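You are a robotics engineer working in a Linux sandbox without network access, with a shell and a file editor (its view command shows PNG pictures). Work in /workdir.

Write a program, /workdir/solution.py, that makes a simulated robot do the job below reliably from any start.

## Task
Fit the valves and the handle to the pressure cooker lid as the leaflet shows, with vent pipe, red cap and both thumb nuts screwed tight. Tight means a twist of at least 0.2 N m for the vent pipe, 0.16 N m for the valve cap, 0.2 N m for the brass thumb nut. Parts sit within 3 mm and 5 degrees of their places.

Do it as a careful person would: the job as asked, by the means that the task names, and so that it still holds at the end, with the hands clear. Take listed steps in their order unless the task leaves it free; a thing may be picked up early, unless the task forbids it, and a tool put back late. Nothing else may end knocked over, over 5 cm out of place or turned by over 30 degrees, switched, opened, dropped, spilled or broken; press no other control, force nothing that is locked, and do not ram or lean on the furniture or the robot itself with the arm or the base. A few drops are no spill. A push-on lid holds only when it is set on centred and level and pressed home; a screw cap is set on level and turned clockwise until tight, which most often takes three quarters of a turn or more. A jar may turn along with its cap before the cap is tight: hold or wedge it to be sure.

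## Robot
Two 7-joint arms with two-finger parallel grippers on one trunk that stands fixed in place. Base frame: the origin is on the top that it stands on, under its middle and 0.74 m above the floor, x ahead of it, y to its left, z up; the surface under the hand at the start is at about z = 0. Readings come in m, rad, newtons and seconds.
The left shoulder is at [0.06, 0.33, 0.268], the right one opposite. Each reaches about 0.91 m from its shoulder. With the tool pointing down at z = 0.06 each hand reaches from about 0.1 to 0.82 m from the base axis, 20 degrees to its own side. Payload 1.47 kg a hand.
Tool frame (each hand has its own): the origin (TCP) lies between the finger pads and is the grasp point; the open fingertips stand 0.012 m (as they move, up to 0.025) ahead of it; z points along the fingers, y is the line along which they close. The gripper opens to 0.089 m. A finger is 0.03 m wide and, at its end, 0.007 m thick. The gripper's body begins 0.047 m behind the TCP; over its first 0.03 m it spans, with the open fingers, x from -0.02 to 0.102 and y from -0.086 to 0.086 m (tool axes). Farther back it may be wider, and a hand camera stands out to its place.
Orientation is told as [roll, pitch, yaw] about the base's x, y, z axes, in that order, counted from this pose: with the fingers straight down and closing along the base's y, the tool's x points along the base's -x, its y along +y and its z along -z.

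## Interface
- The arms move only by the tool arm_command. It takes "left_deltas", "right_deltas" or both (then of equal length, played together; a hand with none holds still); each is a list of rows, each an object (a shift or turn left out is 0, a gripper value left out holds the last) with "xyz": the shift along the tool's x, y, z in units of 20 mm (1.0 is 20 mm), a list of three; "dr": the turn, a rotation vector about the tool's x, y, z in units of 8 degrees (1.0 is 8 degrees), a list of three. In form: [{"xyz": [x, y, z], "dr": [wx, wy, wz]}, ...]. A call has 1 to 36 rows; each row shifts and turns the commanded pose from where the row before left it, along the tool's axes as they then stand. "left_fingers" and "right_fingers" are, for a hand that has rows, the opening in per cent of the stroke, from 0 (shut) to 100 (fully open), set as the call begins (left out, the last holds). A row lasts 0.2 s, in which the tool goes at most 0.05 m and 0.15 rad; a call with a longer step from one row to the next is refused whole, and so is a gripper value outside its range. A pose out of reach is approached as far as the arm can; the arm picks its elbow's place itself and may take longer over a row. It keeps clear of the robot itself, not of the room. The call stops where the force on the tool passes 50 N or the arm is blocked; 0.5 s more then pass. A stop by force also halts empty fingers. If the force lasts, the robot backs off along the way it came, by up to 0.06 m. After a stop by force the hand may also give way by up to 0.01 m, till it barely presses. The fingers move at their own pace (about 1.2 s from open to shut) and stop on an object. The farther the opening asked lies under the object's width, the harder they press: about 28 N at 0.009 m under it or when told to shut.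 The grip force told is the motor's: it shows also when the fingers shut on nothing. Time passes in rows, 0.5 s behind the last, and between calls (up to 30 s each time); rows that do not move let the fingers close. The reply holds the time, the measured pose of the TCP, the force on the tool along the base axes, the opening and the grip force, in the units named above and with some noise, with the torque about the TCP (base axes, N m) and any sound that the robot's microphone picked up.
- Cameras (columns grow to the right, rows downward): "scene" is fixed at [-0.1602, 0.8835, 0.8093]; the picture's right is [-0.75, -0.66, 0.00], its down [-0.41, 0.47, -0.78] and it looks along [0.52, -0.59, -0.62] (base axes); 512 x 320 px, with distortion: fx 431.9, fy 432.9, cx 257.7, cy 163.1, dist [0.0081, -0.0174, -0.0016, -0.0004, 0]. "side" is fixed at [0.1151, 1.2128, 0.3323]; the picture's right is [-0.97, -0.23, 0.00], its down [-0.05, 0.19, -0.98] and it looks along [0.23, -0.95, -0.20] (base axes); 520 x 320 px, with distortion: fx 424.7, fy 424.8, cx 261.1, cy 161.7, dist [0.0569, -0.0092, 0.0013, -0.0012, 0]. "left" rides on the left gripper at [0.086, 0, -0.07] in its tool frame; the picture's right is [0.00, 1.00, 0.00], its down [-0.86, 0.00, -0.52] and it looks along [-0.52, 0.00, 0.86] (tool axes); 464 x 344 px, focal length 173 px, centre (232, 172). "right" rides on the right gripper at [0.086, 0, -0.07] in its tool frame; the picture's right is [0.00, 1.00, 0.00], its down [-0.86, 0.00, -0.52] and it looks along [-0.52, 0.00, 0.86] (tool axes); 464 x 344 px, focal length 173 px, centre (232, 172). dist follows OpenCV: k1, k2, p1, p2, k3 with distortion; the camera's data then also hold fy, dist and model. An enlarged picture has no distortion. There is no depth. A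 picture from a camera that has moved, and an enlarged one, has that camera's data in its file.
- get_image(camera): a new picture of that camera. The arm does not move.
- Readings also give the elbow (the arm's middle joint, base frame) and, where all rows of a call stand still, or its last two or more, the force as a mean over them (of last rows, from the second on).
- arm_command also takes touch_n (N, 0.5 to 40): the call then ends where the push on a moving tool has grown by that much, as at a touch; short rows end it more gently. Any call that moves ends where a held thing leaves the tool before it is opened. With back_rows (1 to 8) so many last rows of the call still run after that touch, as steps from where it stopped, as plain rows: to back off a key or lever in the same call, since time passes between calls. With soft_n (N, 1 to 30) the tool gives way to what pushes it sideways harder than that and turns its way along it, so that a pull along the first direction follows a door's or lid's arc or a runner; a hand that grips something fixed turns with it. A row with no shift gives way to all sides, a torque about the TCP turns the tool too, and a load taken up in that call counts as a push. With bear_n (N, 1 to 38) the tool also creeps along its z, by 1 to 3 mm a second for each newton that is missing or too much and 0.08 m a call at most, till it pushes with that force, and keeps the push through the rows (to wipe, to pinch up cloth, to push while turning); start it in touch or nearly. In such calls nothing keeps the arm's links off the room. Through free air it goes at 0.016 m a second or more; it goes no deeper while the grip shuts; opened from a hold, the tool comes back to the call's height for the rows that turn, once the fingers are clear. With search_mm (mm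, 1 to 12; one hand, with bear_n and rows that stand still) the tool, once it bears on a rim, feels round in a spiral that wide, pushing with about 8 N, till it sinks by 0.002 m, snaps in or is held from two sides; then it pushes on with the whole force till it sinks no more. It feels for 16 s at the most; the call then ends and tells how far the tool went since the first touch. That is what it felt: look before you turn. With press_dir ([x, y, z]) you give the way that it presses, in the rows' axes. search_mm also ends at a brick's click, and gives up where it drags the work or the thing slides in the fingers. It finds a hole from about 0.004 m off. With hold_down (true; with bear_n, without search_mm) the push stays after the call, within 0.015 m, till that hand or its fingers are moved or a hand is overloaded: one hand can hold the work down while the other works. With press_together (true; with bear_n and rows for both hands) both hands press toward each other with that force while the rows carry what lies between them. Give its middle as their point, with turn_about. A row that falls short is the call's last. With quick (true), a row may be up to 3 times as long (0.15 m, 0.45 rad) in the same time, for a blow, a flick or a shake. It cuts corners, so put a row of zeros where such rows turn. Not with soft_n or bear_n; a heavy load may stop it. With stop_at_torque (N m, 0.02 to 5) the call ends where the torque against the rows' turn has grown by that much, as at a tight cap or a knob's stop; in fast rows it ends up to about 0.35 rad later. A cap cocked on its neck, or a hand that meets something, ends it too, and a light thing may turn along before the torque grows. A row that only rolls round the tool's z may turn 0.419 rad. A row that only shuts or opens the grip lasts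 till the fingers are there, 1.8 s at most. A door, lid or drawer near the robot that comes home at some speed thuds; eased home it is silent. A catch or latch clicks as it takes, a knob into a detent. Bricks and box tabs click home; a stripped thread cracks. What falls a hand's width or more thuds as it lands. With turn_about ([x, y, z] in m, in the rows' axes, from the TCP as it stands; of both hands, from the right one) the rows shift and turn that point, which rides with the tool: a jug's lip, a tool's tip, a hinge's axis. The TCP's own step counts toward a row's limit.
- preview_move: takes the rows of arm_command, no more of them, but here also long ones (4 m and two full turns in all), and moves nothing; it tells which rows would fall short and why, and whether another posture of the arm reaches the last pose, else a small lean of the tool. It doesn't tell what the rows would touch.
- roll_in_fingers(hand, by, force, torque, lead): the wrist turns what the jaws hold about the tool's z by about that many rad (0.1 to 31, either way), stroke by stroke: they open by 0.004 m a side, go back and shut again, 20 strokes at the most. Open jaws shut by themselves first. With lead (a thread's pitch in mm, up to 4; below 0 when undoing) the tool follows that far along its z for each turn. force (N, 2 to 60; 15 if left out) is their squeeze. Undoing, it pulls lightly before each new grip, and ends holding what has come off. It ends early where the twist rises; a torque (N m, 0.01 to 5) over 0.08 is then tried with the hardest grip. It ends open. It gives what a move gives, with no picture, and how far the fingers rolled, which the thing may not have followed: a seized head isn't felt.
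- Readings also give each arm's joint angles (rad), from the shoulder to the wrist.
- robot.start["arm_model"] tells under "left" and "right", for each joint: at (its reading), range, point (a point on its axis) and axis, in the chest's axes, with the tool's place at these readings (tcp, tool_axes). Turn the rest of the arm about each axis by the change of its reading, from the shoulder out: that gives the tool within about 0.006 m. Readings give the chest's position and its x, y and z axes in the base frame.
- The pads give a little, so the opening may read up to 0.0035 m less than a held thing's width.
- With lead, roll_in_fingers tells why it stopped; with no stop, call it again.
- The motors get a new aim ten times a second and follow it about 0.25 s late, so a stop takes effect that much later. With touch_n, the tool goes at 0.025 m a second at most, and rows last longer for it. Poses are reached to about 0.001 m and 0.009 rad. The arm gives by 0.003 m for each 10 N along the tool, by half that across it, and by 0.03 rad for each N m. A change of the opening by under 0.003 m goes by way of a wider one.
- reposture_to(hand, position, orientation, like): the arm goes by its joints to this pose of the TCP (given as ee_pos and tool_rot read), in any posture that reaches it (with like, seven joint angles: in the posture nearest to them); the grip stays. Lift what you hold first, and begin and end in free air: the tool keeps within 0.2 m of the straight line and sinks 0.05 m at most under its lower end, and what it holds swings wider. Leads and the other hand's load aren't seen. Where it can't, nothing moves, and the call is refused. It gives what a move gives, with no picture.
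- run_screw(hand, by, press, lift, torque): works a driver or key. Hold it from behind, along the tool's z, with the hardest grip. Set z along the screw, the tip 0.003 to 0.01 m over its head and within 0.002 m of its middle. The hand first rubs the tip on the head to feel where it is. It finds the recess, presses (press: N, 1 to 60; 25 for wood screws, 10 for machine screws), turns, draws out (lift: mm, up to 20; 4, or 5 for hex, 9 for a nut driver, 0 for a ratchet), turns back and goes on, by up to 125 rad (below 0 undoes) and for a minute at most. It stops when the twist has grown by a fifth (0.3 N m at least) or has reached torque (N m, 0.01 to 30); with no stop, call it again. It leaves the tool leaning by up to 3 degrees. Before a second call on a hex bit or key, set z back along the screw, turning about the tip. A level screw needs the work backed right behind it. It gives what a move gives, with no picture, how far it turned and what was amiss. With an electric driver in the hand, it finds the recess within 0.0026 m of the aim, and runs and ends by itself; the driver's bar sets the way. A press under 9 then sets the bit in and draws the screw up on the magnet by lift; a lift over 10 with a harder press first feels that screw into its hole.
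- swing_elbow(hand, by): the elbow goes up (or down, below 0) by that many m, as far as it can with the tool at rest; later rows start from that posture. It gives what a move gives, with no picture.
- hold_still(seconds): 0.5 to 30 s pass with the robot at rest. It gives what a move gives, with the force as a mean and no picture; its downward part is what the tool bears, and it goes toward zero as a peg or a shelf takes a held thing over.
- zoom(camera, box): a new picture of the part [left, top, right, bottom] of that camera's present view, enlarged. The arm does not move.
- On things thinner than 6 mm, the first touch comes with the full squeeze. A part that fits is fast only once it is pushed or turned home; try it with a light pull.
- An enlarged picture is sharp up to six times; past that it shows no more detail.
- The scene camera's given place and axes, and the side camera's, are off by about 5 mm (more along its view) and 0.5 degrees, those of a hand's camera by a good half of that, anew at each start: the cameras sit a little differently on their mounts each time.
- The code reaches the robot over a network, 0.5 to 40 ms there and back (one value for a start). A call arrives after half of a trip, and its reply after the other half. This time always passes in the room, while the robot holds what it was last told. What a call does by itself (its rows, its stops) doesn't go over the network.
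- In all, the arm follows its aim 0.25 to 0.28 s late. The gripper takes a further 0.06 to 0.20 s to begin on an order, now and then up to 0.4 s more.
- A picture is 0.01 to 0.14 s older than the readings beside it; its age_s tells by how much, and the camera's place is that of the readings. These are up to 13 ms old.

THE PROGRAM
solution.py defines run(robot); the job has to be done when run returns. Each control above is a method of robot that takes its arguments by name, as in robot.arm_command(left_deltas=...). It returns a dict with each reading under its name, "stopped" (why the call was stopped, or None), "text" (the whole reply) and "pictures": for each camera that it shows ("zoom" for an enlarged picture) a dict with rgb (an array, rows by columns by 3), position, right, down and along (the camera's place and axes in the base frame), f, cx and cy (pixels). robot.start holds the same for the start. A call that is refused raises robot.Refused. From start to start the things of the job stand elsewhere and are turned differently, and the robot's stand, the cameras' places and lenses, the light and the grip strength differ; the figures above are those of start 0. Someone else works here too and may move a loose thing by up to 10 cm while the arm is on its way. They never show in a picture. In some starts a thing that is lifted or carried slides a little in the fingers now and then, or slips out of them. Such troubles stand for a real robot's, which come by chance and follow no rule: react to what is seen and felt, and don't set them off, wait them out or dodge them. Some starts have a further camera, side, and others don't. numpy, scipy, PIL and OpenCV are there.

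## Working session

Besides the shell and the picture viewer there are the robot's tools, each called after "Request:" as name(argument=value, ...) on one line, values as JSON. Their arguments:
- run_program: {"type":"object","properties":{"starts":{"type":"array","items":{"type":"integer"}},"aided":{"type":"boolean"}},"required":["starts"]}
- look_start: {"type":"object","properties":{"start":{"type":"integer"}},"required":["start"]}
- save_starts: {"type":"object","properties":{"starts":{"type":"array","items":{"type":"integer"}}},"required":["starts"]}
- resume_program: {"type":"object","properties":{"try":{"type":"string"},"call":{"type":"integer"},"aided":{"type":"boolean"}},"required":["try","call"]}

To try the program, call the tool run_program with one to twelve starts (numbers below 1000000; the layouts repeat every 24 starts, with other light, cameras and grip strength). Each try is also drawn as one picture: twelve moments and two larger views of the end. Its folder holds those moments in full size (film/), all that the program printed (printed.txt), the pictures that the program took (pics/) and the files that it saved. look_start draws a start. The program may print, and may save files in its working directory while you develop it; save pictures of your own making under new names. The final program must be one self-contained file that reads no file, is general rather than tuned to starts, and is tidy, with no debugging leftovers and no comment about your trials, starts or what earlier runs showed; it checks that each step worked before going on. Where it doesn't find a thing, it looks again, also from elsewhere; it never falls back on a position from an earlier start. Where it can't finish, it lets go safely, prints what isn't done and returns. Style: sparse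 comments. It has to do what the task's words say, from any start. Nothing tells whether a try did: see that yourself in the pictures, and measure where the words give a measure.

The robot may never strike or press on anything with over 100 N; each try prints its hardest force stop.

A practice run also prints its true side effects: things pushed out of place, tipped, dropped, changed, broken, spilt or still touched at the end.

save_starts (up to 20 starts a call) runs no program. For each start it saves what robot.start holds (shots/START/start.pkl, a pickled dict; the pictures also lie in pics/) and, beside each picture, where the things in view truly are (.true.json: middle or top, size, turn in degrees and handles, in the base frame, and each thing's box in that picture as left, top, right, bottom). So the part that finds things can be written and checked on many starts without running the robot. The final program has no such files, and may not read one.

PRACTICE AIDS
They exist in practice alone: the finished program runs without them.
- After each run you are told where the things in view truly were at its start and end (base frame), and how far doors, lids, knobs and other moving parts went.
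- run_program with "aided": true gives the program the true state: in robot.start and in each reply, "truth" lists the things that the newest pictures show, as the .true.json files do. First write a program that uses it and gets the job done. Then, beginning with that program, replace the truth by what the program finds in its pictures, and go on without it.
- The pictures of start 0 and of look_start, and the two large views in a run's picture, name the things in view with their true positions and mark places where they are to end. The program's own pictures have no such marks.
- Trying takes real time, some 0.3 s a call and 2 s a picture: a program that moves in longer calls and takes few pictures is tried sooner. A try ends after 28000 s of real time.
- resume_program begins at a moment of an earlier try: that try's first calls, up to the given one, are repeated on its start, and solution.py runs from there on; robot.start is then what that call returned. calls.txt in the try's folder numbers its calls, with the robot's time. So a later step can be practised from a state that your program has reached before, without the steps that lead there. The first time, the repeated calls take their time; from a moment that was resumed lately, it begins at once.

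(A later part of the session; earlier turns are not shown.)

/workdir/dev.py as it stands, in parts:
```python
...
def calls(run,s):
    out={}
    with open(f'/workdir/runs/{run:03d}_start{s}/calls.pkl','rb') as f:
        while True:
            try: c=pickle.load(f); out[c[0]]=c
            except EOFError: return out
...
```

Request:
run_program(starts=[148,149,150,151,152,153,154,155,156,157,158,159])

```text
start 148: the program ran to its end; ended at 719 s after 496 calls; force stops 0; side effects: none; picture: runs/039_start148/film.png
truly, at the start (base frame, m): cooker lid middle [0.37, -0.241, 0.03], turned 136.0 degrees; fibre washer middle [0.458, -0.447, 0.018], turned -45.0 degrees; pressure weight middle [0.584, -0.392, 0.019], turned -82.0 degrees; valve plunger middle [0.603, -0.5, 0.011], turned -99.0 degrees; lid handle middle [0.152, 0.086, 0.025], turned -91.0 degrees; vent pipe middle [0.299, -0.542, 0.02], turned 105.0 degrees; valve cap middle [0.568, -0.314, 0.016], turned 129.0 degrees; brass thumb nut middle [0.314, -0.02, 0.008], turned 17.0 degrees; brass thumb nut middle [0.058, -0.118, 0.008], turned -160.0 degrees; leaflet middle [0.537, -0.008, 0.133], turned -46.0 degrees; valve parts board middle [0.47, -0.499, 0.01], turned -45.0 degrees
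truly, at the end (base frame, m): cooker lid middle [0.369, -0.242, 0.03], turned 136.0 degrees; fibre washer middle [0.367, -0.316, 0.038], turned -89.0 degrees; pressure weight middle [0.366, -0.316, 0.08], turned -81.0 degrees; valve plunger middle [0.294, -0.247, 0.05], turned -68.0 degrees; lid handle middle [0.393, -0.216, 0.061], turned 136.0 degrees; vent pipe middle [0.367, -0.316, 0.059], turned 145.0 degrees; valve cap middle [0.295, -0.246, 0.054], turned 152.0 degrees; brass thumb nut middle [0.455, -0.277, 0.051], turned -77.0 degrees; brass thumb nut middle [0.332, -0.157, 0.051], turned -148.0 degrees; leaflet middle [0.537, -0.008, 0.133], turned -46.0 degrees; valve parts board middle [0.47, -0.499, 0.01], turned -45.0 degrees

start 149: the program ran to its end; ended at 1050 s after 730 calls; force stops 0; side effects: none; picture: runs/039_start149/film.png
truly, at the start (base frame, m): cooker lid middle [0.346, 0.112, 0.03], turned 37.0 degrees; fibre washer middle [0.143, -0.115, 0.018], turned -139.0 degrees; pressure weight middle [0.225, -0.092, 0.019], turned -167.0 degrees; valve plunger middle [0.262, -0.131, 0.011], turned 112.0 degrees; lid handle middle [0.591, 0.345, 0.025], turned -72.0 degrees; vent pipe middle [0.088, 0.048, 0.02], turned 153.0 degrees; valve cap middle [0.024, -0.212, 0.014], turned -49.0 degrees; brass thumb nut middle [0.556, 0.208, 0.008], turned -102.0 degrees; brass thumb nut middle [0.171, 0.325, 0.008], turned 125.0 degrees; leaflet middle [0.637, -0.031, 0.133], turned -135.0 degrees
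truly, at the end (base frame, m): cooker lid middle [0.341, 0.111, 0.03], turned 36.0 degrees; fibre washer middle [0.269, 0.125, 0.038], turned -95.0 degrees; pressure weight middle [0.268, 0.125, 0.08], turned -130.0 degrees; valve plunger middle [0.349, 0.185, 0.05], turned 149.0 degrees; lid handle middle [0.362, 0.082, 0.061], turned 37.0 degrees; vent pipe middle [0.268, 0.125, 0.059], turned 93.0 degrees; valve cap middle [0.349, 0.184, 0.054], turned 84.0 degrees; brass thumb nut middle [0.293, 0.031, 0.051], turned -63.0 degrees; brass thumb nut middle [0.431, 0.133, 0.051], turned -88.0 degrees; leaflet middle [0.637, -0.031, 0.133], turned -135.0 degrees; valve parts board middle [0.091, -0.123, 0.01], turned -139.0 degrees

start 150: the program ran to its end; ended at 703 s after 501 calls; force stops 0; side effects: none; picture: runs/039_start150/film.png
truly, at the start (base frame, m): cooker lid middle [0.327, -0.139, 0.03], turned 136.0 degrees; fibre washer middle [0.525, -0.38, 0.018], turned -26.0 degrees; pressure weight middle [0.569, -0.254, 0.019], turned -17.0 degrees; valve plunger middle [0.434, -0.314, 0.011], turned -171.0 degrees; lid handle middle [0.205, 0.056, 0.025], turned 53.0 degrees; vent pipe middle [0.348, -0.492, 0.02], turned 144.0 degrees; valve cap middle [0.464, -0.566, 0.016], turned 36.0 degrees; brass thumb nut middle [-0.006, -0.146, 0.008], turned 75.0 degrees; brass thumb nut middle [0.045, -0.127, 0.008], turned 124.0 degrees; leaflet middle [0.552, 0.032, 0.133], turned -43.0 degrees; valve parts board middle [0.553, -0.424, 0.01], turned -26.0 degrees
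truly, at the end (base frame, m): cooker lid middle [0.327, -0.141, 0.03], turned 136.0 degrees; fibre washer middle [0.325, -0.215, 0.038], turned -54.0 degrees; pressure weight middle [0.324, -0.215, 0.08], turned -1.0 degrees; valve plunger middle [0.252, -0.145, 0.05], turned -123.0 degrees; lid handle middle [0.351, -0.115, 0.061], turned -44.0 degrees; vent pipe middle [0.325, -0.215, 0.059], turned -159.0 degrees; valve cap middle [0.253, -0.145, 0.054], turned 120.0 degrees; brass thumb nut middle [0.413, -0.175, 0.051], turned 104.0 degrees; brass thumb nut middle [0.29, -0.056, 0.051], turned 139.0 degrees; leaflet middle [0.552, 0.032, 0.133], turned -43.0 degrees; valve parts board middle [0.553, -0.424, 0.01], turned -26.0 degrees

start 151: the program ran to its end; ended at 826 s after 561 calls; force stops 0; side effects: none; picture: runs/039_start151/film.png
truly, at the start (base frame, m): cooker lid middle [0.313, -0.151, 0.03], turned 129.0 degrees; fibre washer middle [0.44, -0.397, 0.018], turned -47.0 degrees; pressure weight middle [0.59, -0.303, 0.019], turned -85.0 degrees; valve plunger middle [0.543, -0.278, 0.011], turned 81.0 degrees; lid handle middle [0.132, 0.105, 0.025], turned -138.0 degrees; vent pipe middle [0.472, -0.487, 0.028], turned 3.0 degrees; valve cap middle [0.477, -0.281, 0.016], turned 13.0 degrees; brass thumb nut middle [-0.017, -0.246, 0.008], turned -140.0 degrees; brass thumb nut middle [0.122, -0.018, 0.008], turned -74.0 degrees; leaflet middle [0.544, 0.019, 0.133], turned -45.0 degrees; valve parts board middle [0.451, -0.449, 0.01], turned -47.0 degrees
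truly, at the end (base frame, m): cooker lid middle [0.312, -0.153, 0.03], turned 129.0 degrees; fibre washer middle [0.301, -0.226, 0.038], turned -51.0 degrees; pressure weight middle [0.301, -0.226, 0.08], turned -61.0 degrees; valve plunger middle [0.238, -0.149, 0.05], turned 117.0 degrees; lid handle middle [0.339, -0.13, 0.061], turned 129.0 degrees; vent pipe middle [0.301, -0.226, 0.059], turned -162.0 degrees; valve cap middle [0.238, -0.148, 0.054], turned 58.0 degrees; brass thumb nut middle [0.285, -0.064, 0.051], turned -141.0 degrees; brass thumb nut middle [0.394, -0.197, 0.051], turned -126.0 degrees; leaflet middle [0.544, 0.019, 0.133], turned -45.0 degrees

start 152: the program ran to its end; ended at 758 s after 530 calls; force stops 0; side effects: none; picture: runs/039_start152/film.png
truly, at the start (base frame, m): cooker lid middle [0.401, -0.125, 0.03], turned 137.0 degrees; fibre washer middle [0.536, -0.374, 0.018], turned -47.0 degrees; pressure weight middle [0.425, -0.454, 0.019], turned 166.0 degrees; valve plunger middle [0.592, -0.22, 0.011], turned 169.0 degrees; lid handle middle [0.171, 0.042, 0.025], turned 165.0 degrees; vent pipe middle [0.551, -0.243, 0.02], turned 151.0 degrees; valve cap middle [0.509, -0.448, 0.024], turned -94.0 degrees; brass thumb nut middle [0.161, -0.288, 0.008], turned 3.0 degrees; brass thumb nut middle [0.094, -0.191, 0.008], turned -56.0 degrees; valve parts board middle [0.546, -0.427, 0.01], turned -47.0 degrees; leaflet middle [0.601, 0.067, 0.133], turned -44.0 degrees
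truly, at the end (base frame, m): cooker lid middle [0.399, -0.126, 0.03], turned 137.0 degrees; fibre washer middle [0.398, -0.2, 0.038], turned -50.0 degrees; pressure weight middle [0.398, -0.2, 0.08], turned -162.0 degrees; valve plunger middle [0.325, -0.131, 0.05], turned -175.0 degrees; lid handle middle [0.423, -0.1, 0.061], turned 137.0 degrees; vent pipe middle [0.398, -0.2, 0.059], turned 161.0 degrees; valve cap middle [0.325, -0.131, 0.054], turned -40.0 degrees; brass thumb nut middle [0.361, -0.041, 0.051], turned 107.0 degrees; brass thumb nut middle [0.486, -0.159, 0.051], turned -70.0 degrees; valve parts board middle [0.546, -0.427, 0.01], turned -47.0 degrees

start 153: the program ran to its end; ended at 716 s after 491 calls; force stops 0; side effects: none; picture: runs/039_start153/film.png
truly, at the start (base frame, m): cooker lid middle [0.416, -0.148, 0.03], turned 131.0 degrees; fibre washer middle [0.551, -0.418, 0.018], turned -73.0 degrees; pressure weight middle [0.633, -0.211, 0.019], turned 58.0 degrees; valve plunger middle [0.688, -0.288, 0.011], turned 75.0 degrees; lid handle middle [0.174, 0.03, 0.025], turned -49.0 degrees; vent pipe middle [0.617, -0.284, 0.02], turned -123.0 degrees; valve cap middle [0.26, -0.338, 0.016], turned -121.0 degrees; brass thumb nut middle [0.32, 0.109, 0.008], turned 58.0 degrees; brass thumb nut middle [0.15, -0.071, 0.008], turned 165.0 degrees; leaflet middle [0.632, 0.042, 0.133], turned -47.0 degrees; valve parts board middle [0.537, -0.47, 0.01], turned -73.0 degrees
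truly, at the end (base frame, m): cooker lid middle [0.415, -0.148, 0.03], turned 131.0 degrees; fibre washer middle [0.407, -0.222, 0.038], turned -76.0 degrees; pressure weight middle [0.407, -0.221, 0.08], turned 8.0 degrees; valve plunger middle [0.341, -0.146, 0.05], turned 115.0 degrees; lid handle middle [0.441, -0.124, 0.061], turned 131.0 degrees; vent pipe middle [0.407, -0.222, 0.059], turned -134.0 degrees; valve cap middle [0.341, -0.146, 0.054], turned -104.0 degrees; brass thumb nut middle [0.385, -0.06, 0.051], turned -22.0 degrees; brass thumb nut middle [0.498, -0.189, 0.051], turned -180.0 degrees; leaflet middle [0.632, 0.042, 0.133], turned -47.0 degrees; valve parts board middle [0.537, -0.47, 0.01], turned -73.0 degrees

start 154: the program ran to its end; ended at 673 s after 470 calls; force stops 0; side effects: none; picture: runs/039_start154/film.png
truly, at the start (base frame, m): cooker lid middle [0.379, -0.161, 0.03], turned 132.0 degrees; fibre washer middle [0.538, -0.392, 0.018], turned -50.0 degrees; pressure weight middle [0.692, -0.365, 0.019], turned 161.0 degrees; valve plunger middle [0.372, -0.441, 0.011], turned 147.0 degrees; lid handle middle [0.117, 0.154, 0.025], turned 112.0 degrees; vent pipe middle [0.63, -0.241, 0.02], turned -143.0 degrees; valve cap middle [0.587, -0.329, 0.016], turned 15.0 degrees; brass thumb nut middle [0.17, -0.254, 0.008], turned -55.0 degrees; brass thumb nut middle [0.21, -0.056, 0.008], turned 63.0 degrees; leaflet middle [0.682, -0.033, 0.133], turned -38.0 degrees; valve parts board middle [0.546, -0.444, 0.01], turned -50.0 degrees
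truly, at the end (base frame, m): cooker lid middle [0.379, -0.16, 0.03], turned 132.0 degrees; fibre washer middle [0.372, -0.234, 0.038], turned -68.0 degrees; pressure weight middle [0.372, -0.234, 0.08], turned 173.0 degrees; valve plunger middle [0.304, -0.16, 0.05], turned -171.0 degrees; lid handle middle [0.405, -0.135, 0.061], turned 132.0 degrees; vent pipe middle [0.372, -0.234, 0.059], turned -151.0 degrees; valve cap middle [0.304, -0.16, 0.054], turned 50.0 degrees; brass thumb nut middle [0.462, -0.2, 0.051], turned -119.0 degrees; brass thumb nut middle [0.347, -0.073, 0.051], turned 79.0 degrees; leaflet middle [0.682, -0.033, 0.133], turned -38.0 degrees

start 155: the program ran to its end; ended at 713 s after 492 calls; force stops 0; side effects: none; picture: runs/039_start155/film.png
truly, at the start (base frame, m): cooker lid middle [0.383, -0.163, 0.03], turned 132.0 degrees; fibre washer middle [0.529, -0.395, 0.018], turned -50.0 degrees; pressure weight middle [0.741, -0.384, 0.019], turned -103.0 degrees; valve plunger middle [0.523, -0.309, 0.011], turned -115.0 degrees; lid handle middle [0.137, 0.029, 0.025], turned -46.0 degrees; vent pipe middle [0.604, -0.264, 0.02], turned -164.0 degrees; valve cap middle [0.638, -0.389, 0.016], turned 22.0 degrees; brass thumb nut middle [0.157, -0.234, 0.008], turned -2.0 degrees; brass thumb nut middle [0.298, 0.056, 0.008], turned -39.0 degrees; valve parts board middle [0.536, -0.448, 0.01], turned -50.0 degrees; leaflet middle [0.607, 0.06, 0.133], turned -42.0 degrees
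truly, at the end (base frame, m): cooker lid middle [0.382, -0.164, 0.03], turned 133.0 degrees; fibre washer middle [0.376, -0.238, 0.038], turned -66.0 degrees; pressure weight middle [0.376, -0.238, 0.08], turned -93.0 degrees; valve plunger middle [0.307, -0.165, 0.05], turned -86.0 degrees; lid handle middle [0.408, -0.14, 0.061], turned 133.0 degrees; vent pipe middle [0.376, -0.238, 0.059], turned -149.0 degrees; valve cap middle [0.308, -0.164, 0.054], turned 57.0 degrees; brass thumb nut middle [0.466, -0.203, 0.051], turned -64.0 degrees; brass thumb nut middle [0.349, -0.077, 0.051], turned -118.0 degrees

start 156: the program ran to its end; ended at 788 s after 535 calls; force stops 0; side effects: none; picture: runs/039_start156/film.png
truly, at the start (base frame, m): cooker lid middle [0.394, -0.17, 0.03], turned 133.0 degrees; fibre washer middle [0.626, -0.348, 0.018], turned -51.0 degrees; pressure weight middle [0.662, -0.218, 0.019], turned -95.0 degrees; valve plunger middle [0.399, -0.455, 0.011], turned -80.0 degrees; lid handle middle [0.092, 0.151, 0.025], turned 99.0 degrees; vent pipe middle [0.597, -0.253, 0.02], turned -177.0 degrees; valve cap middle [0.262, -0.307, 0.016], turned 67.0 degrees; brass thumb nut middle [0.294, 0.083, 0.008], turned -86.0 degrees; brass thumb nut middle [0.096, -0.139, 0.008], turned -166.0 degrees; leaflet middle [0.664, 0.003, 0.133], turned -49.0 degrees; valve parts board middle [0.633, -0.401, 0.01], turned -51.0 degrees
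truly, at the end (base frame, m): cooker lid middle [0.394, -0.17, 0.03], turned 134.0 degrees; fibre washer middle [0.389, -0.244, 0.038], turned -66.0 degrees; pressure weight middle [0.389, -0.245, 0.08], turned 36.0 degrees; valve plunger middle [0.32, -0.172, 0.05], turned -37.0 degrees; lid handle middle [0.419, -0.145, 0.061], turned -46.0 degrees; vent pipe middle [0.389, -0.245, 0.059], turned 178.0 degrees; valve cap middle [0.32, -0.172, 0.054], turned 101.0 degrees; brass thumb nut middle [0.36, -0.084, 0.051], turned -164.0 degrees; brass thumb nut middle [0.479, -0.208, 0.051], turned -138.0 degrees

start 157: the program ran to its end; ended at 953 s after 680 calls; force stops 0; side effects: none; picture: runs/039_start157/film.png
truly, at the start (base frame, m): cooker lid middle [0.347, -0.129, 0.03], turned 136.0 degrees; fibre washer middle [0.449, -0.371, 0.018], turned -79.0 degrees; pressure weight middle [0.63, -0.275, 0.019], turned 20.0 degrees; valve plunger middle [0.542, -0.212, 0.011], turned 110.0 degrees; lid handle middle [0.1, 0.128, 0.025], turned 124.0 degrees; vent pipe middle [0.695, -0.345, 0.02], turned 52.0 degrees; valve cap middle [0.566, -0.305, 0.016], turned -97.0 degrees; brass thumb nut middle [0.247, 0.09, 0.008], turned -107.0 degrees; brass thumb nut middle [0.073, -0.201, 0.008], turned 159.0 degrees; leaflet middle [0.571, 0.067, 0.133], turned -45.0 degrees; valve parts board middle [0.431, -0.421, 0.01], turned -79.0 degrees
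truly, at the end (base frame, m): cooker lid middle [0.345, -0.13, 0.03], turned 136.0 degrees; fibre washer middle [0.342, -0.205, 0.038], turned -40.0 degrees; pressure weight middle [0.342, -0.204, 0.08], turned 51.0 degrees; valve plunger middle [0.271, -0.135, 0.05], turned 150.0 degrees; lid handle middle [0.369, -0.105, 0.061], turned 135.0 degrees; vent pipe middle [0.342, -0.205, 0.059], turned 121.0 degrees; valve cap middle [0.271, -0.135, 0.054], turned -45.0 degrees; brass thumb nut middle [0.308, -0.045, 0.051], turned -102.0 degrees; brass thumb nut middle [0.431, -0.165, 0.051], turned -52.0 degrees; valve parts board middle [0.431, -0.421, 0.01], turned -79.0 degrees

start 158: the program ran to its end; ended at 950 s after 666 calls; force stops 0; side effects: none; picture: runs/039_start158/film.png
truly, at the start (base frame, m): cooker lid middle [0.405, -0.138, 0.03], turned 137.0 degrees; fibre washer middle [0.501, -0.409, 0.018], turned -78.0 degrees; pressure weight middle [0.605, -0.214, 0.019], turned 55.0 degrees; valve plunger middle [0.653, -0.467, 0.011], turned -150.0 degrees; lid handle middle [0.131, 0.097, 0.025], turned 120.0 degrees; vent pipe middle [0.713, -0.448, 0.02], turned 43.0 degrees; valve cap middle [0.544, -0.349, 0.016], turned -125.0 degrees; brass thumb nut middle [0.229, -0.327, 0.008], turned 95.0 degrees; brass thumb nut middle [0.186, -0.066, 0.008], turned -17.0 degrees; leaflet middle [0.627, 0.051, 0.133], turned -46.0 degrees; valve parts board middle [0.483, -0.459, 0.01], turned -78.0 degrees
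truly, at the end (base frame, m): cooker lid middle [0.405, -0.139, 0.03], turned 137.0 degrees; fibre washer middle [0.403, -0.213, 0.038], turned -3.0 degrees; pressure weight middle [0.404, -0.214, 0.08], turned 56.0 degrees; valve plunger middle [0.331, -0.145, 0.05], turned -104.0 degrees; lid handle middle [0.43, -0.113, 0.061], turned -43.0 degrees; vent pipe middle [0.404, -0.213, 0.059], turned -51.0 degrees; valve cap middle [0.331, -0.145, 0.054], turned -81.0 degrees; brass thumb nut middle [0.366, -0.054, 0.051], turned 120.0 degrees; brass thumb nut middle [0.492, -0.172, 0.051], turned -3.0 degrees; leaflet middle [0.627, 0.051, 0.133], turned -46.0 degrees; valve parts board middle [0.483, -0.459, 0.01], turned -78.0 degrees

start 159: the program ran to its end; ended at 842 s after 593 calls; force stops 0; side effects: none; picture: runs/039_start159/film.png
truly, at the start (base frame, m): cooker lid middle [0.408, -0.182, 0.03], turned 139.0 degrees; fibre washer middle [0.546, -0.381, 0.018], turned -52.0 degrees; pressure weight middle [0.445, -0.544, 0.019], turned 72.0 degrees; valve plunger middle [0.635, -0.225, 0.011], turned 91.0 degrees; lid handle middle [0.313, 0.033, 0.025], turned 44.0 degrees; vent pipe middle [0.481, -0.457, 0.023], turned -108.0 degrees; valve cap middle [0.627, -0.52, 0.016], turned -50.0 degrees; brass thumb nut middle [0.133, 0.042, 0.008], turned -140.0 degrees; brass thumb nut middle [0.184, -0.31, 0.008], turned -118.0 degrees; valve parts board middle [0.552, -0.433, 0.01], turned -52.0 degrees; leaflet middle [0.67, -0.001, 0.133], turned -49.0 degrees
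truly, at the end (base frame, m): cooker lid middle [0.407, -0.183, 0.03], turned 139.0 degrees; fibre washer middle [0.408, -0.257, 0.038], turned -42.0 degrees; pressure weight middle [0.408, -0.257, 0.08], turned 122.0 degrees; valve plunger middle [0.333, -0.191, 0.05], turned -45.0 degrees; lid handle middle [0.43, -0.156, 0.061], turned -41.0 degrees; vent pipe middle [0.408, -0.257, 0.059], turned -106.0 degrees; valve cap middle [0.333, -0.191, 0.054], turned 4.0 degrees; brass thumb nut middle [0.495, -0.213, 0.051], turned 132.0 degrees; brass thumb nut middle [0.365, -0.1, 0.051], turned -156.0 degrees; valve parts board middle [0.552, -0.433, 0.01], turned -52.0 degrees; leaflet middle [0.67, -0.001, 0.133], turned -49.0 degrees
```

```bash
cd /workdir; ls runs/038_start143 runs/038_start137
```

```text
runs/038_start137:
calls.txt
film.png
printed.txt
solution.py

runs/038_start143:
calls.txt
film.png
printed.txt
solution.py
```

```bash
cd /workdir && for s in $(seq 148 159); do echo "$s: $(wc -c < runs/039_start$s/printed.txt) $(head -c 300 runs/039_start$s/printed.txt)"; done; ls runs/039_start149 runs/039_start149/film; ls runs/039_start149/pics | wc -l
cat > endcheck.py <<'E'
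import numpy as np
R={148:[(0.369,-0.242,136),(0.367,-0.316),(0.366,-0.316),(0.294,-0.247),(0.393,-0.216),(0.367,-0.316),(0.295,-0.246),(0.455,-0.277),(0.332,-0.157)],
149:[(0.341,0.111,36),(0.269,0.125),(0.268,0.125),(0.349,0.185),(0.362,0.082),(0.268,0.125),(0.349,0.184),(0.293,0.031),(0.431,0.133)],
150:[(0.327,-0.141,136),(0.325,-0.215),(0.324,-0.215),(0.252,-0.145),(0.351,-0.115),(0.325,-0.215),(0.253,-0.145),(0.413,-0.175),(0.29,-0.056)],
151:[(0.312,-0.153,129),(0.301,-0.226),(0.301,-0.226),(0.238,-0.149),(0.339,-0.13),(0.301,-0.226),(0.238,-0.148),(0.285,-0.064),(0.394,-0.197)],
152:[(0.399,-0.126,137),(0.398,-0.2),(0.398,-0.2),(0.325,-0.131),(0.423,-0.1),(0.398,-0.2),(0.325,-0.131),(0.361,-0.041),(0.486,-0.159)],
153:[(0.415,-0.148,131),(0.407,-0.222),(0.407,-0.221),(0.341,-0.146),(0.441,-0.124),(0.407,-0.222),(0.341,-0.146),(0.385,-0.06),(0.498,-0.189)],
154:[(0.379,-0.16,132),(0.372,-0.234),(0.372,-0.234),(0.304,-0.16),(0.405,-0.135),(0.372,-0.234),(0.304,-0.16),(0.462,-0.2),(0.347,-0.073)],
155:[(0.382,-0.164,133),(0.376,-0.238),(0.376,-0.238),(0.307,-0.165),(0.408,-0.14),(0.376,-0.238),(0.308,-0.164),(0.466,-0.203),(0.349,-0.077)],
156:[(0.394,-0.17,134),(0.389,-0.244),(0.389,-0.245),(0.32,-0.172),(0.419,-0.145),(0.389,-0.245),(0.32,-0.172),(0.36,-0.084),(0.479,-0.208)],
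157:[(0.345,-0.13,136),(0.342,-0.205),(0.342,-0.204),(0.271,-0.135),(0.369,-0.105),(0.342,-0.205),(0.271,-0.135),(0.308,-0.045),(0.431,-0.165)],
158:[(0.405,-0.139,137),(0.403,-0.213),(0.404,-0.214),(0.331,-0.145),(0.43,-0.113),(0.404,-0.213),(0.331,-0.145),(0.366,-0.054),(0.492,-0.172)],
159:[(0.407,-0.183,139),(0.408,-0.257),(0.408,-0.257),(0.333,-0.191),(0.43,-0.156),(0.408,-0.257),(0.333,-0.191),(0.495,-0.213),(0.365,-0.1)]}
G=[[(-50,55)],[(-50,55)],[(50,55)],[(0,-35)],[(-50,55)],[(50,55)],[(85.5,-35),(-85.5,-35)],[(85.5,-35),(-85.5,-35)]]
print('mm off: washer weight plunger handle pipe cap nut nut')
for s,r in R.items():
    x,y,a=r[0];a=np.radians(a);M=np.array([[np.cos(a),np.sin(a)],[-np.sin(a),np.cos(a)]])
    print(s,[round(float(min(np.linalg.norm(M@(np.array(p)-(x,y))*1e3-g) for g in gs)),1) for p,gs in zip(r[1:],G)])
E
python3 endcheck.py
```

```text
148: 0 
149: 0 
150: 0 
151: 0 
152: 0 
153: 0 
154: 0 
155: 0 
156: 0 
157: 0 
158: 0 
159: 0 
runs/039_start149:
calls.txt
film
film.png
pics
printed.txt
solution.py

runs/039_start149/film:
00_0s.png
01_37s.png
02_77s.png
03_123s.png
04_174s.png
05_248s.png
06_345s.png
07_479s.png
08_623s.png
09_770s.png
10_907s.png
11_1050s.png
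310
mm off: washer weight plunger handle pipe cap nut nut
148 [0.4, 0.8, 0.8, 0.9, 0.4, 0.8, 0.8, 0.5]
149 [1.4, 1.1, 0.2, 0.8, 1.1, 0.9, 1.5, 0.3]
150 [0.4, 0.8, 1.2, 0.9, 0.4, 0.8, 0.3, 0.5]
151 [0.5, 0.5, 0.3, 1.0, 0.5, 0.8, 0.7, 1.1]
152 [0.3, 0.3, 1.1, 0.4, 0.3, 1.1, 1.3, 0.7]
153 [0.7, 1.1, 0.5, 1.1, 0.7, 0.5, 0.6, 0.7]
154 [0.4, 0.4, 0.8, 1.6, 0.4, 0.8, 0.3, 0.8]
155 [0.1, 0.1, 0.7, 0.4, 0.1, 1.0, 0.4, 0.7]
156 [0.2, 0.8, 0.4, 0.7, 0.8, 0.4, 0.3, 0.9]
157 [1.0, 0.8, 0.2, 0.4, 1.0, 0.2, 0.5, 0.8]
158 [1.1, 0.7, 0.1, 1.2, 0.3, 0.1, 1.1, 0.7]
159 [0.7, 0.7, 0.7, 0.6, 0.7, 0.7, 0.6, 0.7]
```

View /workdir/runs/039_start149/film.png

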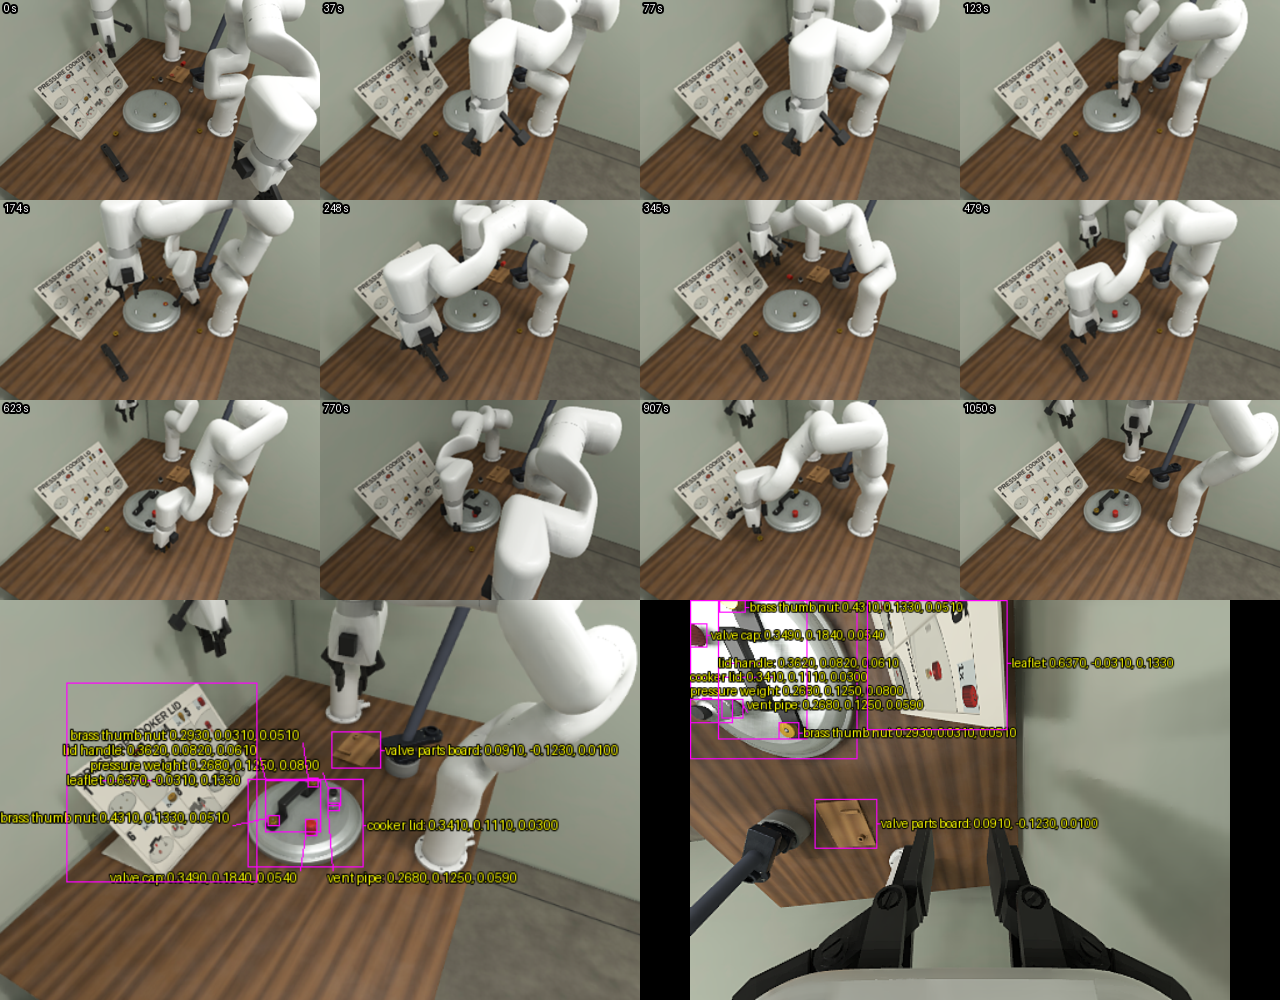

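View /workdir/runs/039_start157/film.png

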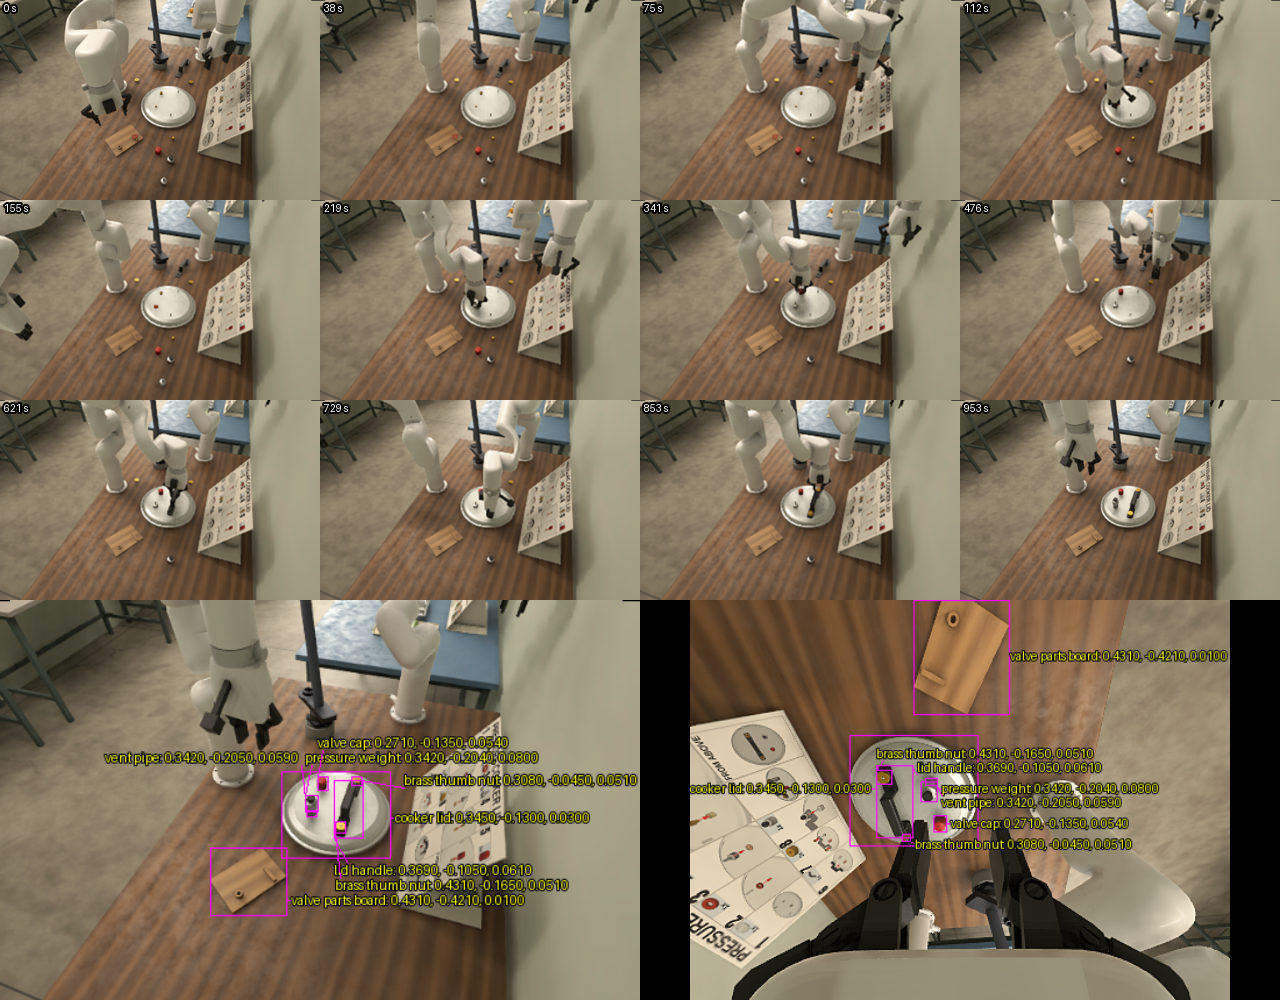

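View /workdir/runs/039_start158/film.png

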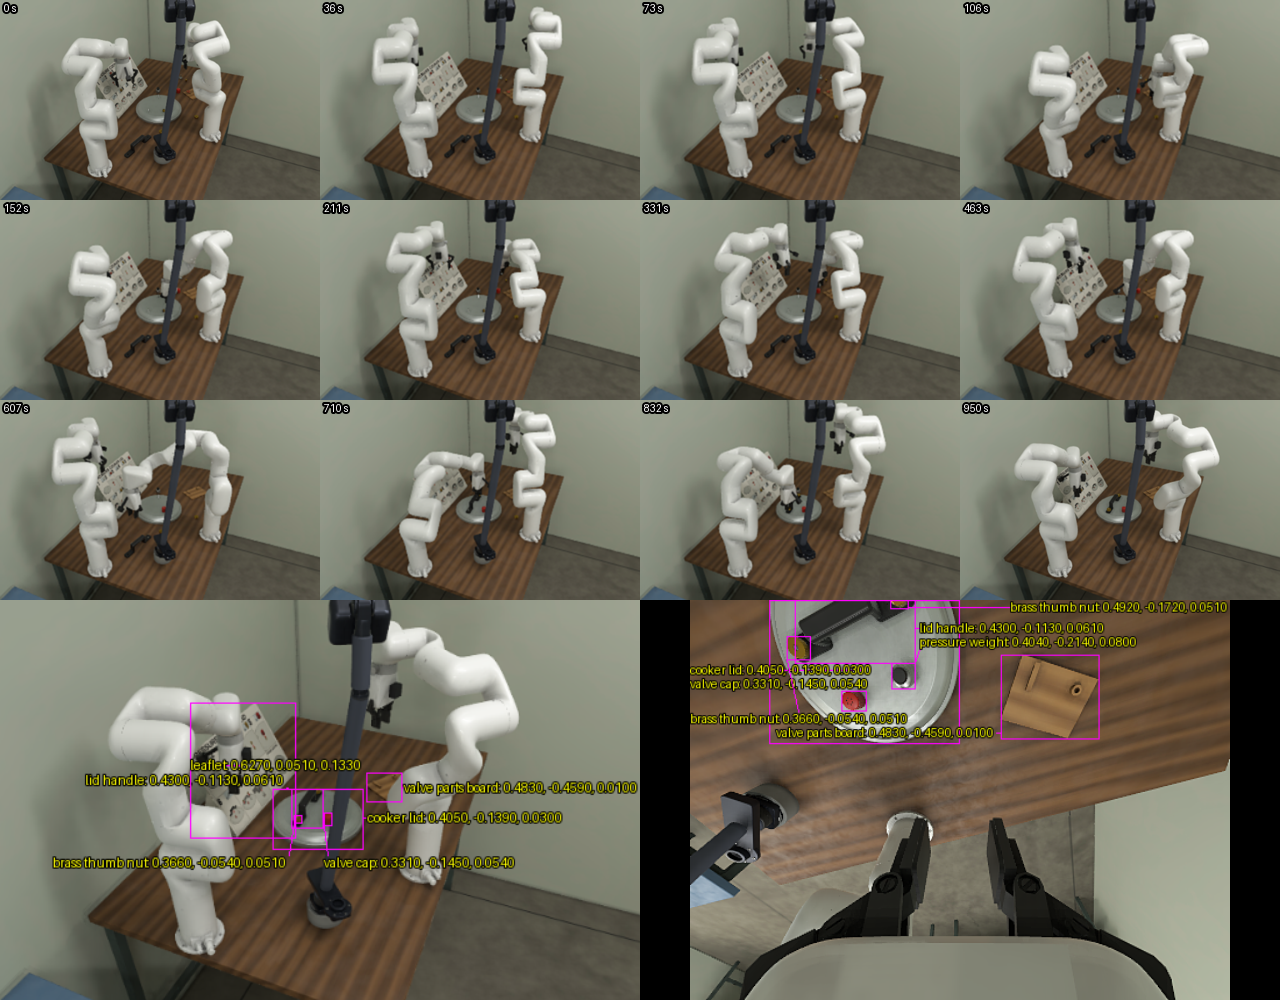

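```bash
cd /workdir && head -5 runs/039_start149/calls.txt | cut -c1-300; sed -n 200,215p runs/039_start149/calls.txt | cut -c1-260; echo; cat runs/03[89]_start*/calls.txt | grep -io "stopped.*" | sed 's/[0-9.]\+/N/g' | cut -c1-110 | sort | uniq -c | sort -rn | head -20
```

```text
1 4.5 s reposture_to
2 5.5 s hold_still
3 5.5 s zoom
4 7.5 s reposture_to
5 9.6 s reposture_to
200 258.1 s reposture_to
201 259.1 s hold_still
202 259.1 s zoom
203 261.4 s arm_command
204 262.5 s reposture_to
205 265.0 s arm_command
206 266.0 s hold_still
207 266.0 s zoom
208 266.9 s arm_command
209 268.2 s arm_command
210 269.6 s arm_command
211 270.6 s hold_still
212 270.6 s zoom
213 272.7 s arm_command
214 274.3 s reposture_to
215 275.3 s hold_still
```

```bash
cd /workdir && cat src/k_wrench.py
```

```text
# ---------------------------------------------------------------- screwing

class Wrench:
    """A hand that turns the part that it grips on its thread, stroke by stroke."""

    def __init__(self, arm, step, height):
        self.arm, self.step, self.span = arm, step, GRIPS[step.kind].span
        self.height = height  # of the part, reckoned from the turns
        self.base = arm.pose.p[2] - height
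        arm.give_up_load()
        self.ends = arm.roll_range()

    def level(self, height):
        """The height for the TCP when the part is at that height."""
        return self.base + np.clip(height, self.step.rise - 1.5 * MM, self.step.sits + 0.5 * MM)

    def stroke(self, angle, width, torque, pace=0.41, new_grip=False):
        """Turns by that angle or as far as the wrist can; tells whether the torque was met."""
        arm, way, lead = self.arm, int(np.sign(angle)), self.step.pitch / (2 * np.pi)
        begin, end = self.ends[::way]
        if new_grip or way * (end - arm.spin) < 1:
            arm.roll(begin - arm.spin, self.span + 0.005, 0.12, 0.6 * (arm.pose.p[2] - self.level(self.height)))
        angle = way * min(abs(angle), abs(end - arm.spin))
        sink = self.level(self.height) - self.level(self.height - lead * angle)
        rolled, met = arm.roll(angle, width, torque, sink, pace)
        self.height -= lead * rolled
        if abs(arm.width - self.span) > 0.003:
            raise Failed(f"the fingers have lost the {self.step.name}")
        return met

    def tighten(self):
        """Tells whether the part came tight before its thread should have run out."""
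        for _ in range(80):
            spent = self.height < self.step.rise - 3 * MM
            if spent or self.stroke(2 * np.pi, self.span - 0.004, 0.12):
                tight = any(self.stroke(1, 0, more * TIGHT, pace=0.03, new_grip=True) for more in (1.4, 1.1))
                if tight or spent:
                    return tight
        return False

    def undo(self):
        for _ in range(40):
            if self.height > self.step.sits + 2 * MM or self.stroke(-2 * np.pi, 0, 2.5 * TIGHT):
                return
```

```bash
cd /workdir && ls runs/039_start149/pics | grep png | tr '\n' ' '; echo; cat > sheet.py <<'E'
import sys,glob,os
from PIL import Image,ImageDraw
run,lo,hi,out=sys.argv[1],float(sys.argv[2]),float(sys.argv[3]),sys.argv[4]
T={int(l.split()[0]):float(l.split()[1]) for l in open(f'runs/{run}/calls.txt')}
fs=[]
for f in sorted(glob.glob(f'runs/{run}/pics/*.png')):
    n=int(os.path.basename(f).split('_')[0])
    if lo<=T.get(n,0)<=hi: fs.append((f,n,T.get(n,0)))
w,h,c=200,160,8
S=Image.new('RGB',(w*c,h*((len(fs)+c-1)//c)))
for i,(f,n,t) in enumerate(fs):
    im=Image.open(f).convert('RGB');im.thumbnail((w,h))
    d=ImageDraw.Draw(im);d.rectangle((0,0,66,11),fill='black');d.text((1,0),f'{n} {t:.0f}s')
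    S.paste(im,(w*(i%c),h*(i//c)))
S.save(out);print(len(fs))
E
python3 sheet.py 039_start149 540 930 s149.png; python3 sheet.py 039_start157 380 700 s157.png; python3 sheet.py 039_start158 150 560 s158.png
```

```text
000_left.png 000_right.png 000_scene.png 000_side.png 004_zoom.png 011_zoom.png 015_zoom.png 018_zoom.png 022_zoom.png 025_zoom.png 029_zoom.png 036_zoom.png 040_zoom.png 043_zoom.png 047_zoom.png 051_zoom.png 054_zoom.png 058_right.png 059_zoom.png 060_zoom.png 061_zoom.png 062_zoom.png 063_zoom.png 064_zoom.png 065_zoom.png 066_zoom.png 067_zoom.png 071_right.png 072_zoom.png 073_zoom.png 078_right.png 079_zoom.png 080_zoom.png 089_zoom.png 093_zoom.png 099_zoom.png 107_zoom.png 112_zoom.png 128_zoom.png 134_zoom.png 137_zoom.png 140_zoom.png 144_zoom.png 154_zoom.png 161_zoom.png 166_zoom.png 175_zoom.png 178_zoom.png 184_zoom.png 189_zoom.png 194_zoom.png 198_zoom.png 219_zoom.png 223_zoom.png 231_zoom.png 234_zoom.png 240_zoom.png 245_zoom.png 250_zoom.png 255_zoom.png 260_zoom.png 263_zoom.png 269_zoom.png 274_zoom.png 280_zoom.png 288_zoom.png 294_zoom.png 303_zoom.png 310_zoom.png 319_zoom.png 326_zoom.png 331_zoom.png 343_zoom.png 347_zoom.png 352_zoom.png 357_zoom.png 361_zoom.png 365_zoom.png 386_zoom.png 389_zoom.png 393_zoom.png 397_zoom.png 402_zoom.png 408_left.png 409_zoom.png 414_zoom.png 417_zoom.png 421_left.png 422_zoom.png 428_left.png 429_zoom.png 434_zoom.png 437_zoom.png 444_zoom.png 447_zoom.png 452_zoom.png 458_zoom.png 464_zoom.png 475_zoom.png 478_zoom.png 483_zoom.png 489_zoom.png 492_left.png 493_zoom.png 494_zoom.png 498_zoom.png 501_zoom.png 505_zoom.png 512_zoom.png 520_zoom.png 523_right.png 524_zoom.png 525_zoom.png 526_zoom.png 527_zoom.png 528_zoom.png 533_zoom.png 536_zoom.png 542_zoom.png 548_zoom.png 554_zoom.png 560_zoom.png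 590_zoom.png 593_zoom.png 604_zoom.png 607_zoom.png 612_zoom.png 618_zoom.png 623_zoom.png 633_zoom.png 636_zoom.png 644_zoom.png 650_zoom.png 654_zoom.png 664_zoom.png 667_zoom.png 674_zoom.png 680_zoom.png 684_zoom.png 692_zoom.png 695_zoom.png 701_zoom.png 707_zoom.png 711_zoom.png 716_zoom.png 745_zoom.png 748_zoom.png 752_zoom.png 755_zoom.png 760_zoom.png 766_zoom.png 770_zoom.png 779_zoom.png 784_zoom.png 787_zoom.png 
52
41
56
```

```bash
cd /workdir && cat > sheet.py <<'E'
import sys,glob,os
from PIL import Image,ImageDraw
run,lo,hi,out=sys.argv[1],float(sys.argv[2]),float(sys.argv[3]),sys.argv[4]
fs=[(f,int(os.path.basename(f).split('_')[0])) for f in sorted(glob.glob(f'runs/{run}/pics/*.png'))]
fs=[x for x in fs if lo<=x[1]<=hi]
w,h,c=160,140,10
S=Image.new('RGB',(w*c,h*((len(fs)+c-1)//c)))
for i,(f,n) in enumerate(fs):
    im=Image.open(f).convert('RGB');im.thumbnail((w,h))
    d=ImageDraw.Draw(im);d.rectangle((0,0,24,11),fill='black');d.text((1,0),f'{n}')
    S.paste(im,(w*(i%c),h*(i//c)))
S.save(out);print(len(fs))
E
python3 sheet.py 039_start149 470 760 s149.png; python3 sheet.py 039_start157 230 560 s157.png; python3 sheet.py 039_start158 120 460 s158.png
```

```text
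52
61
64
```

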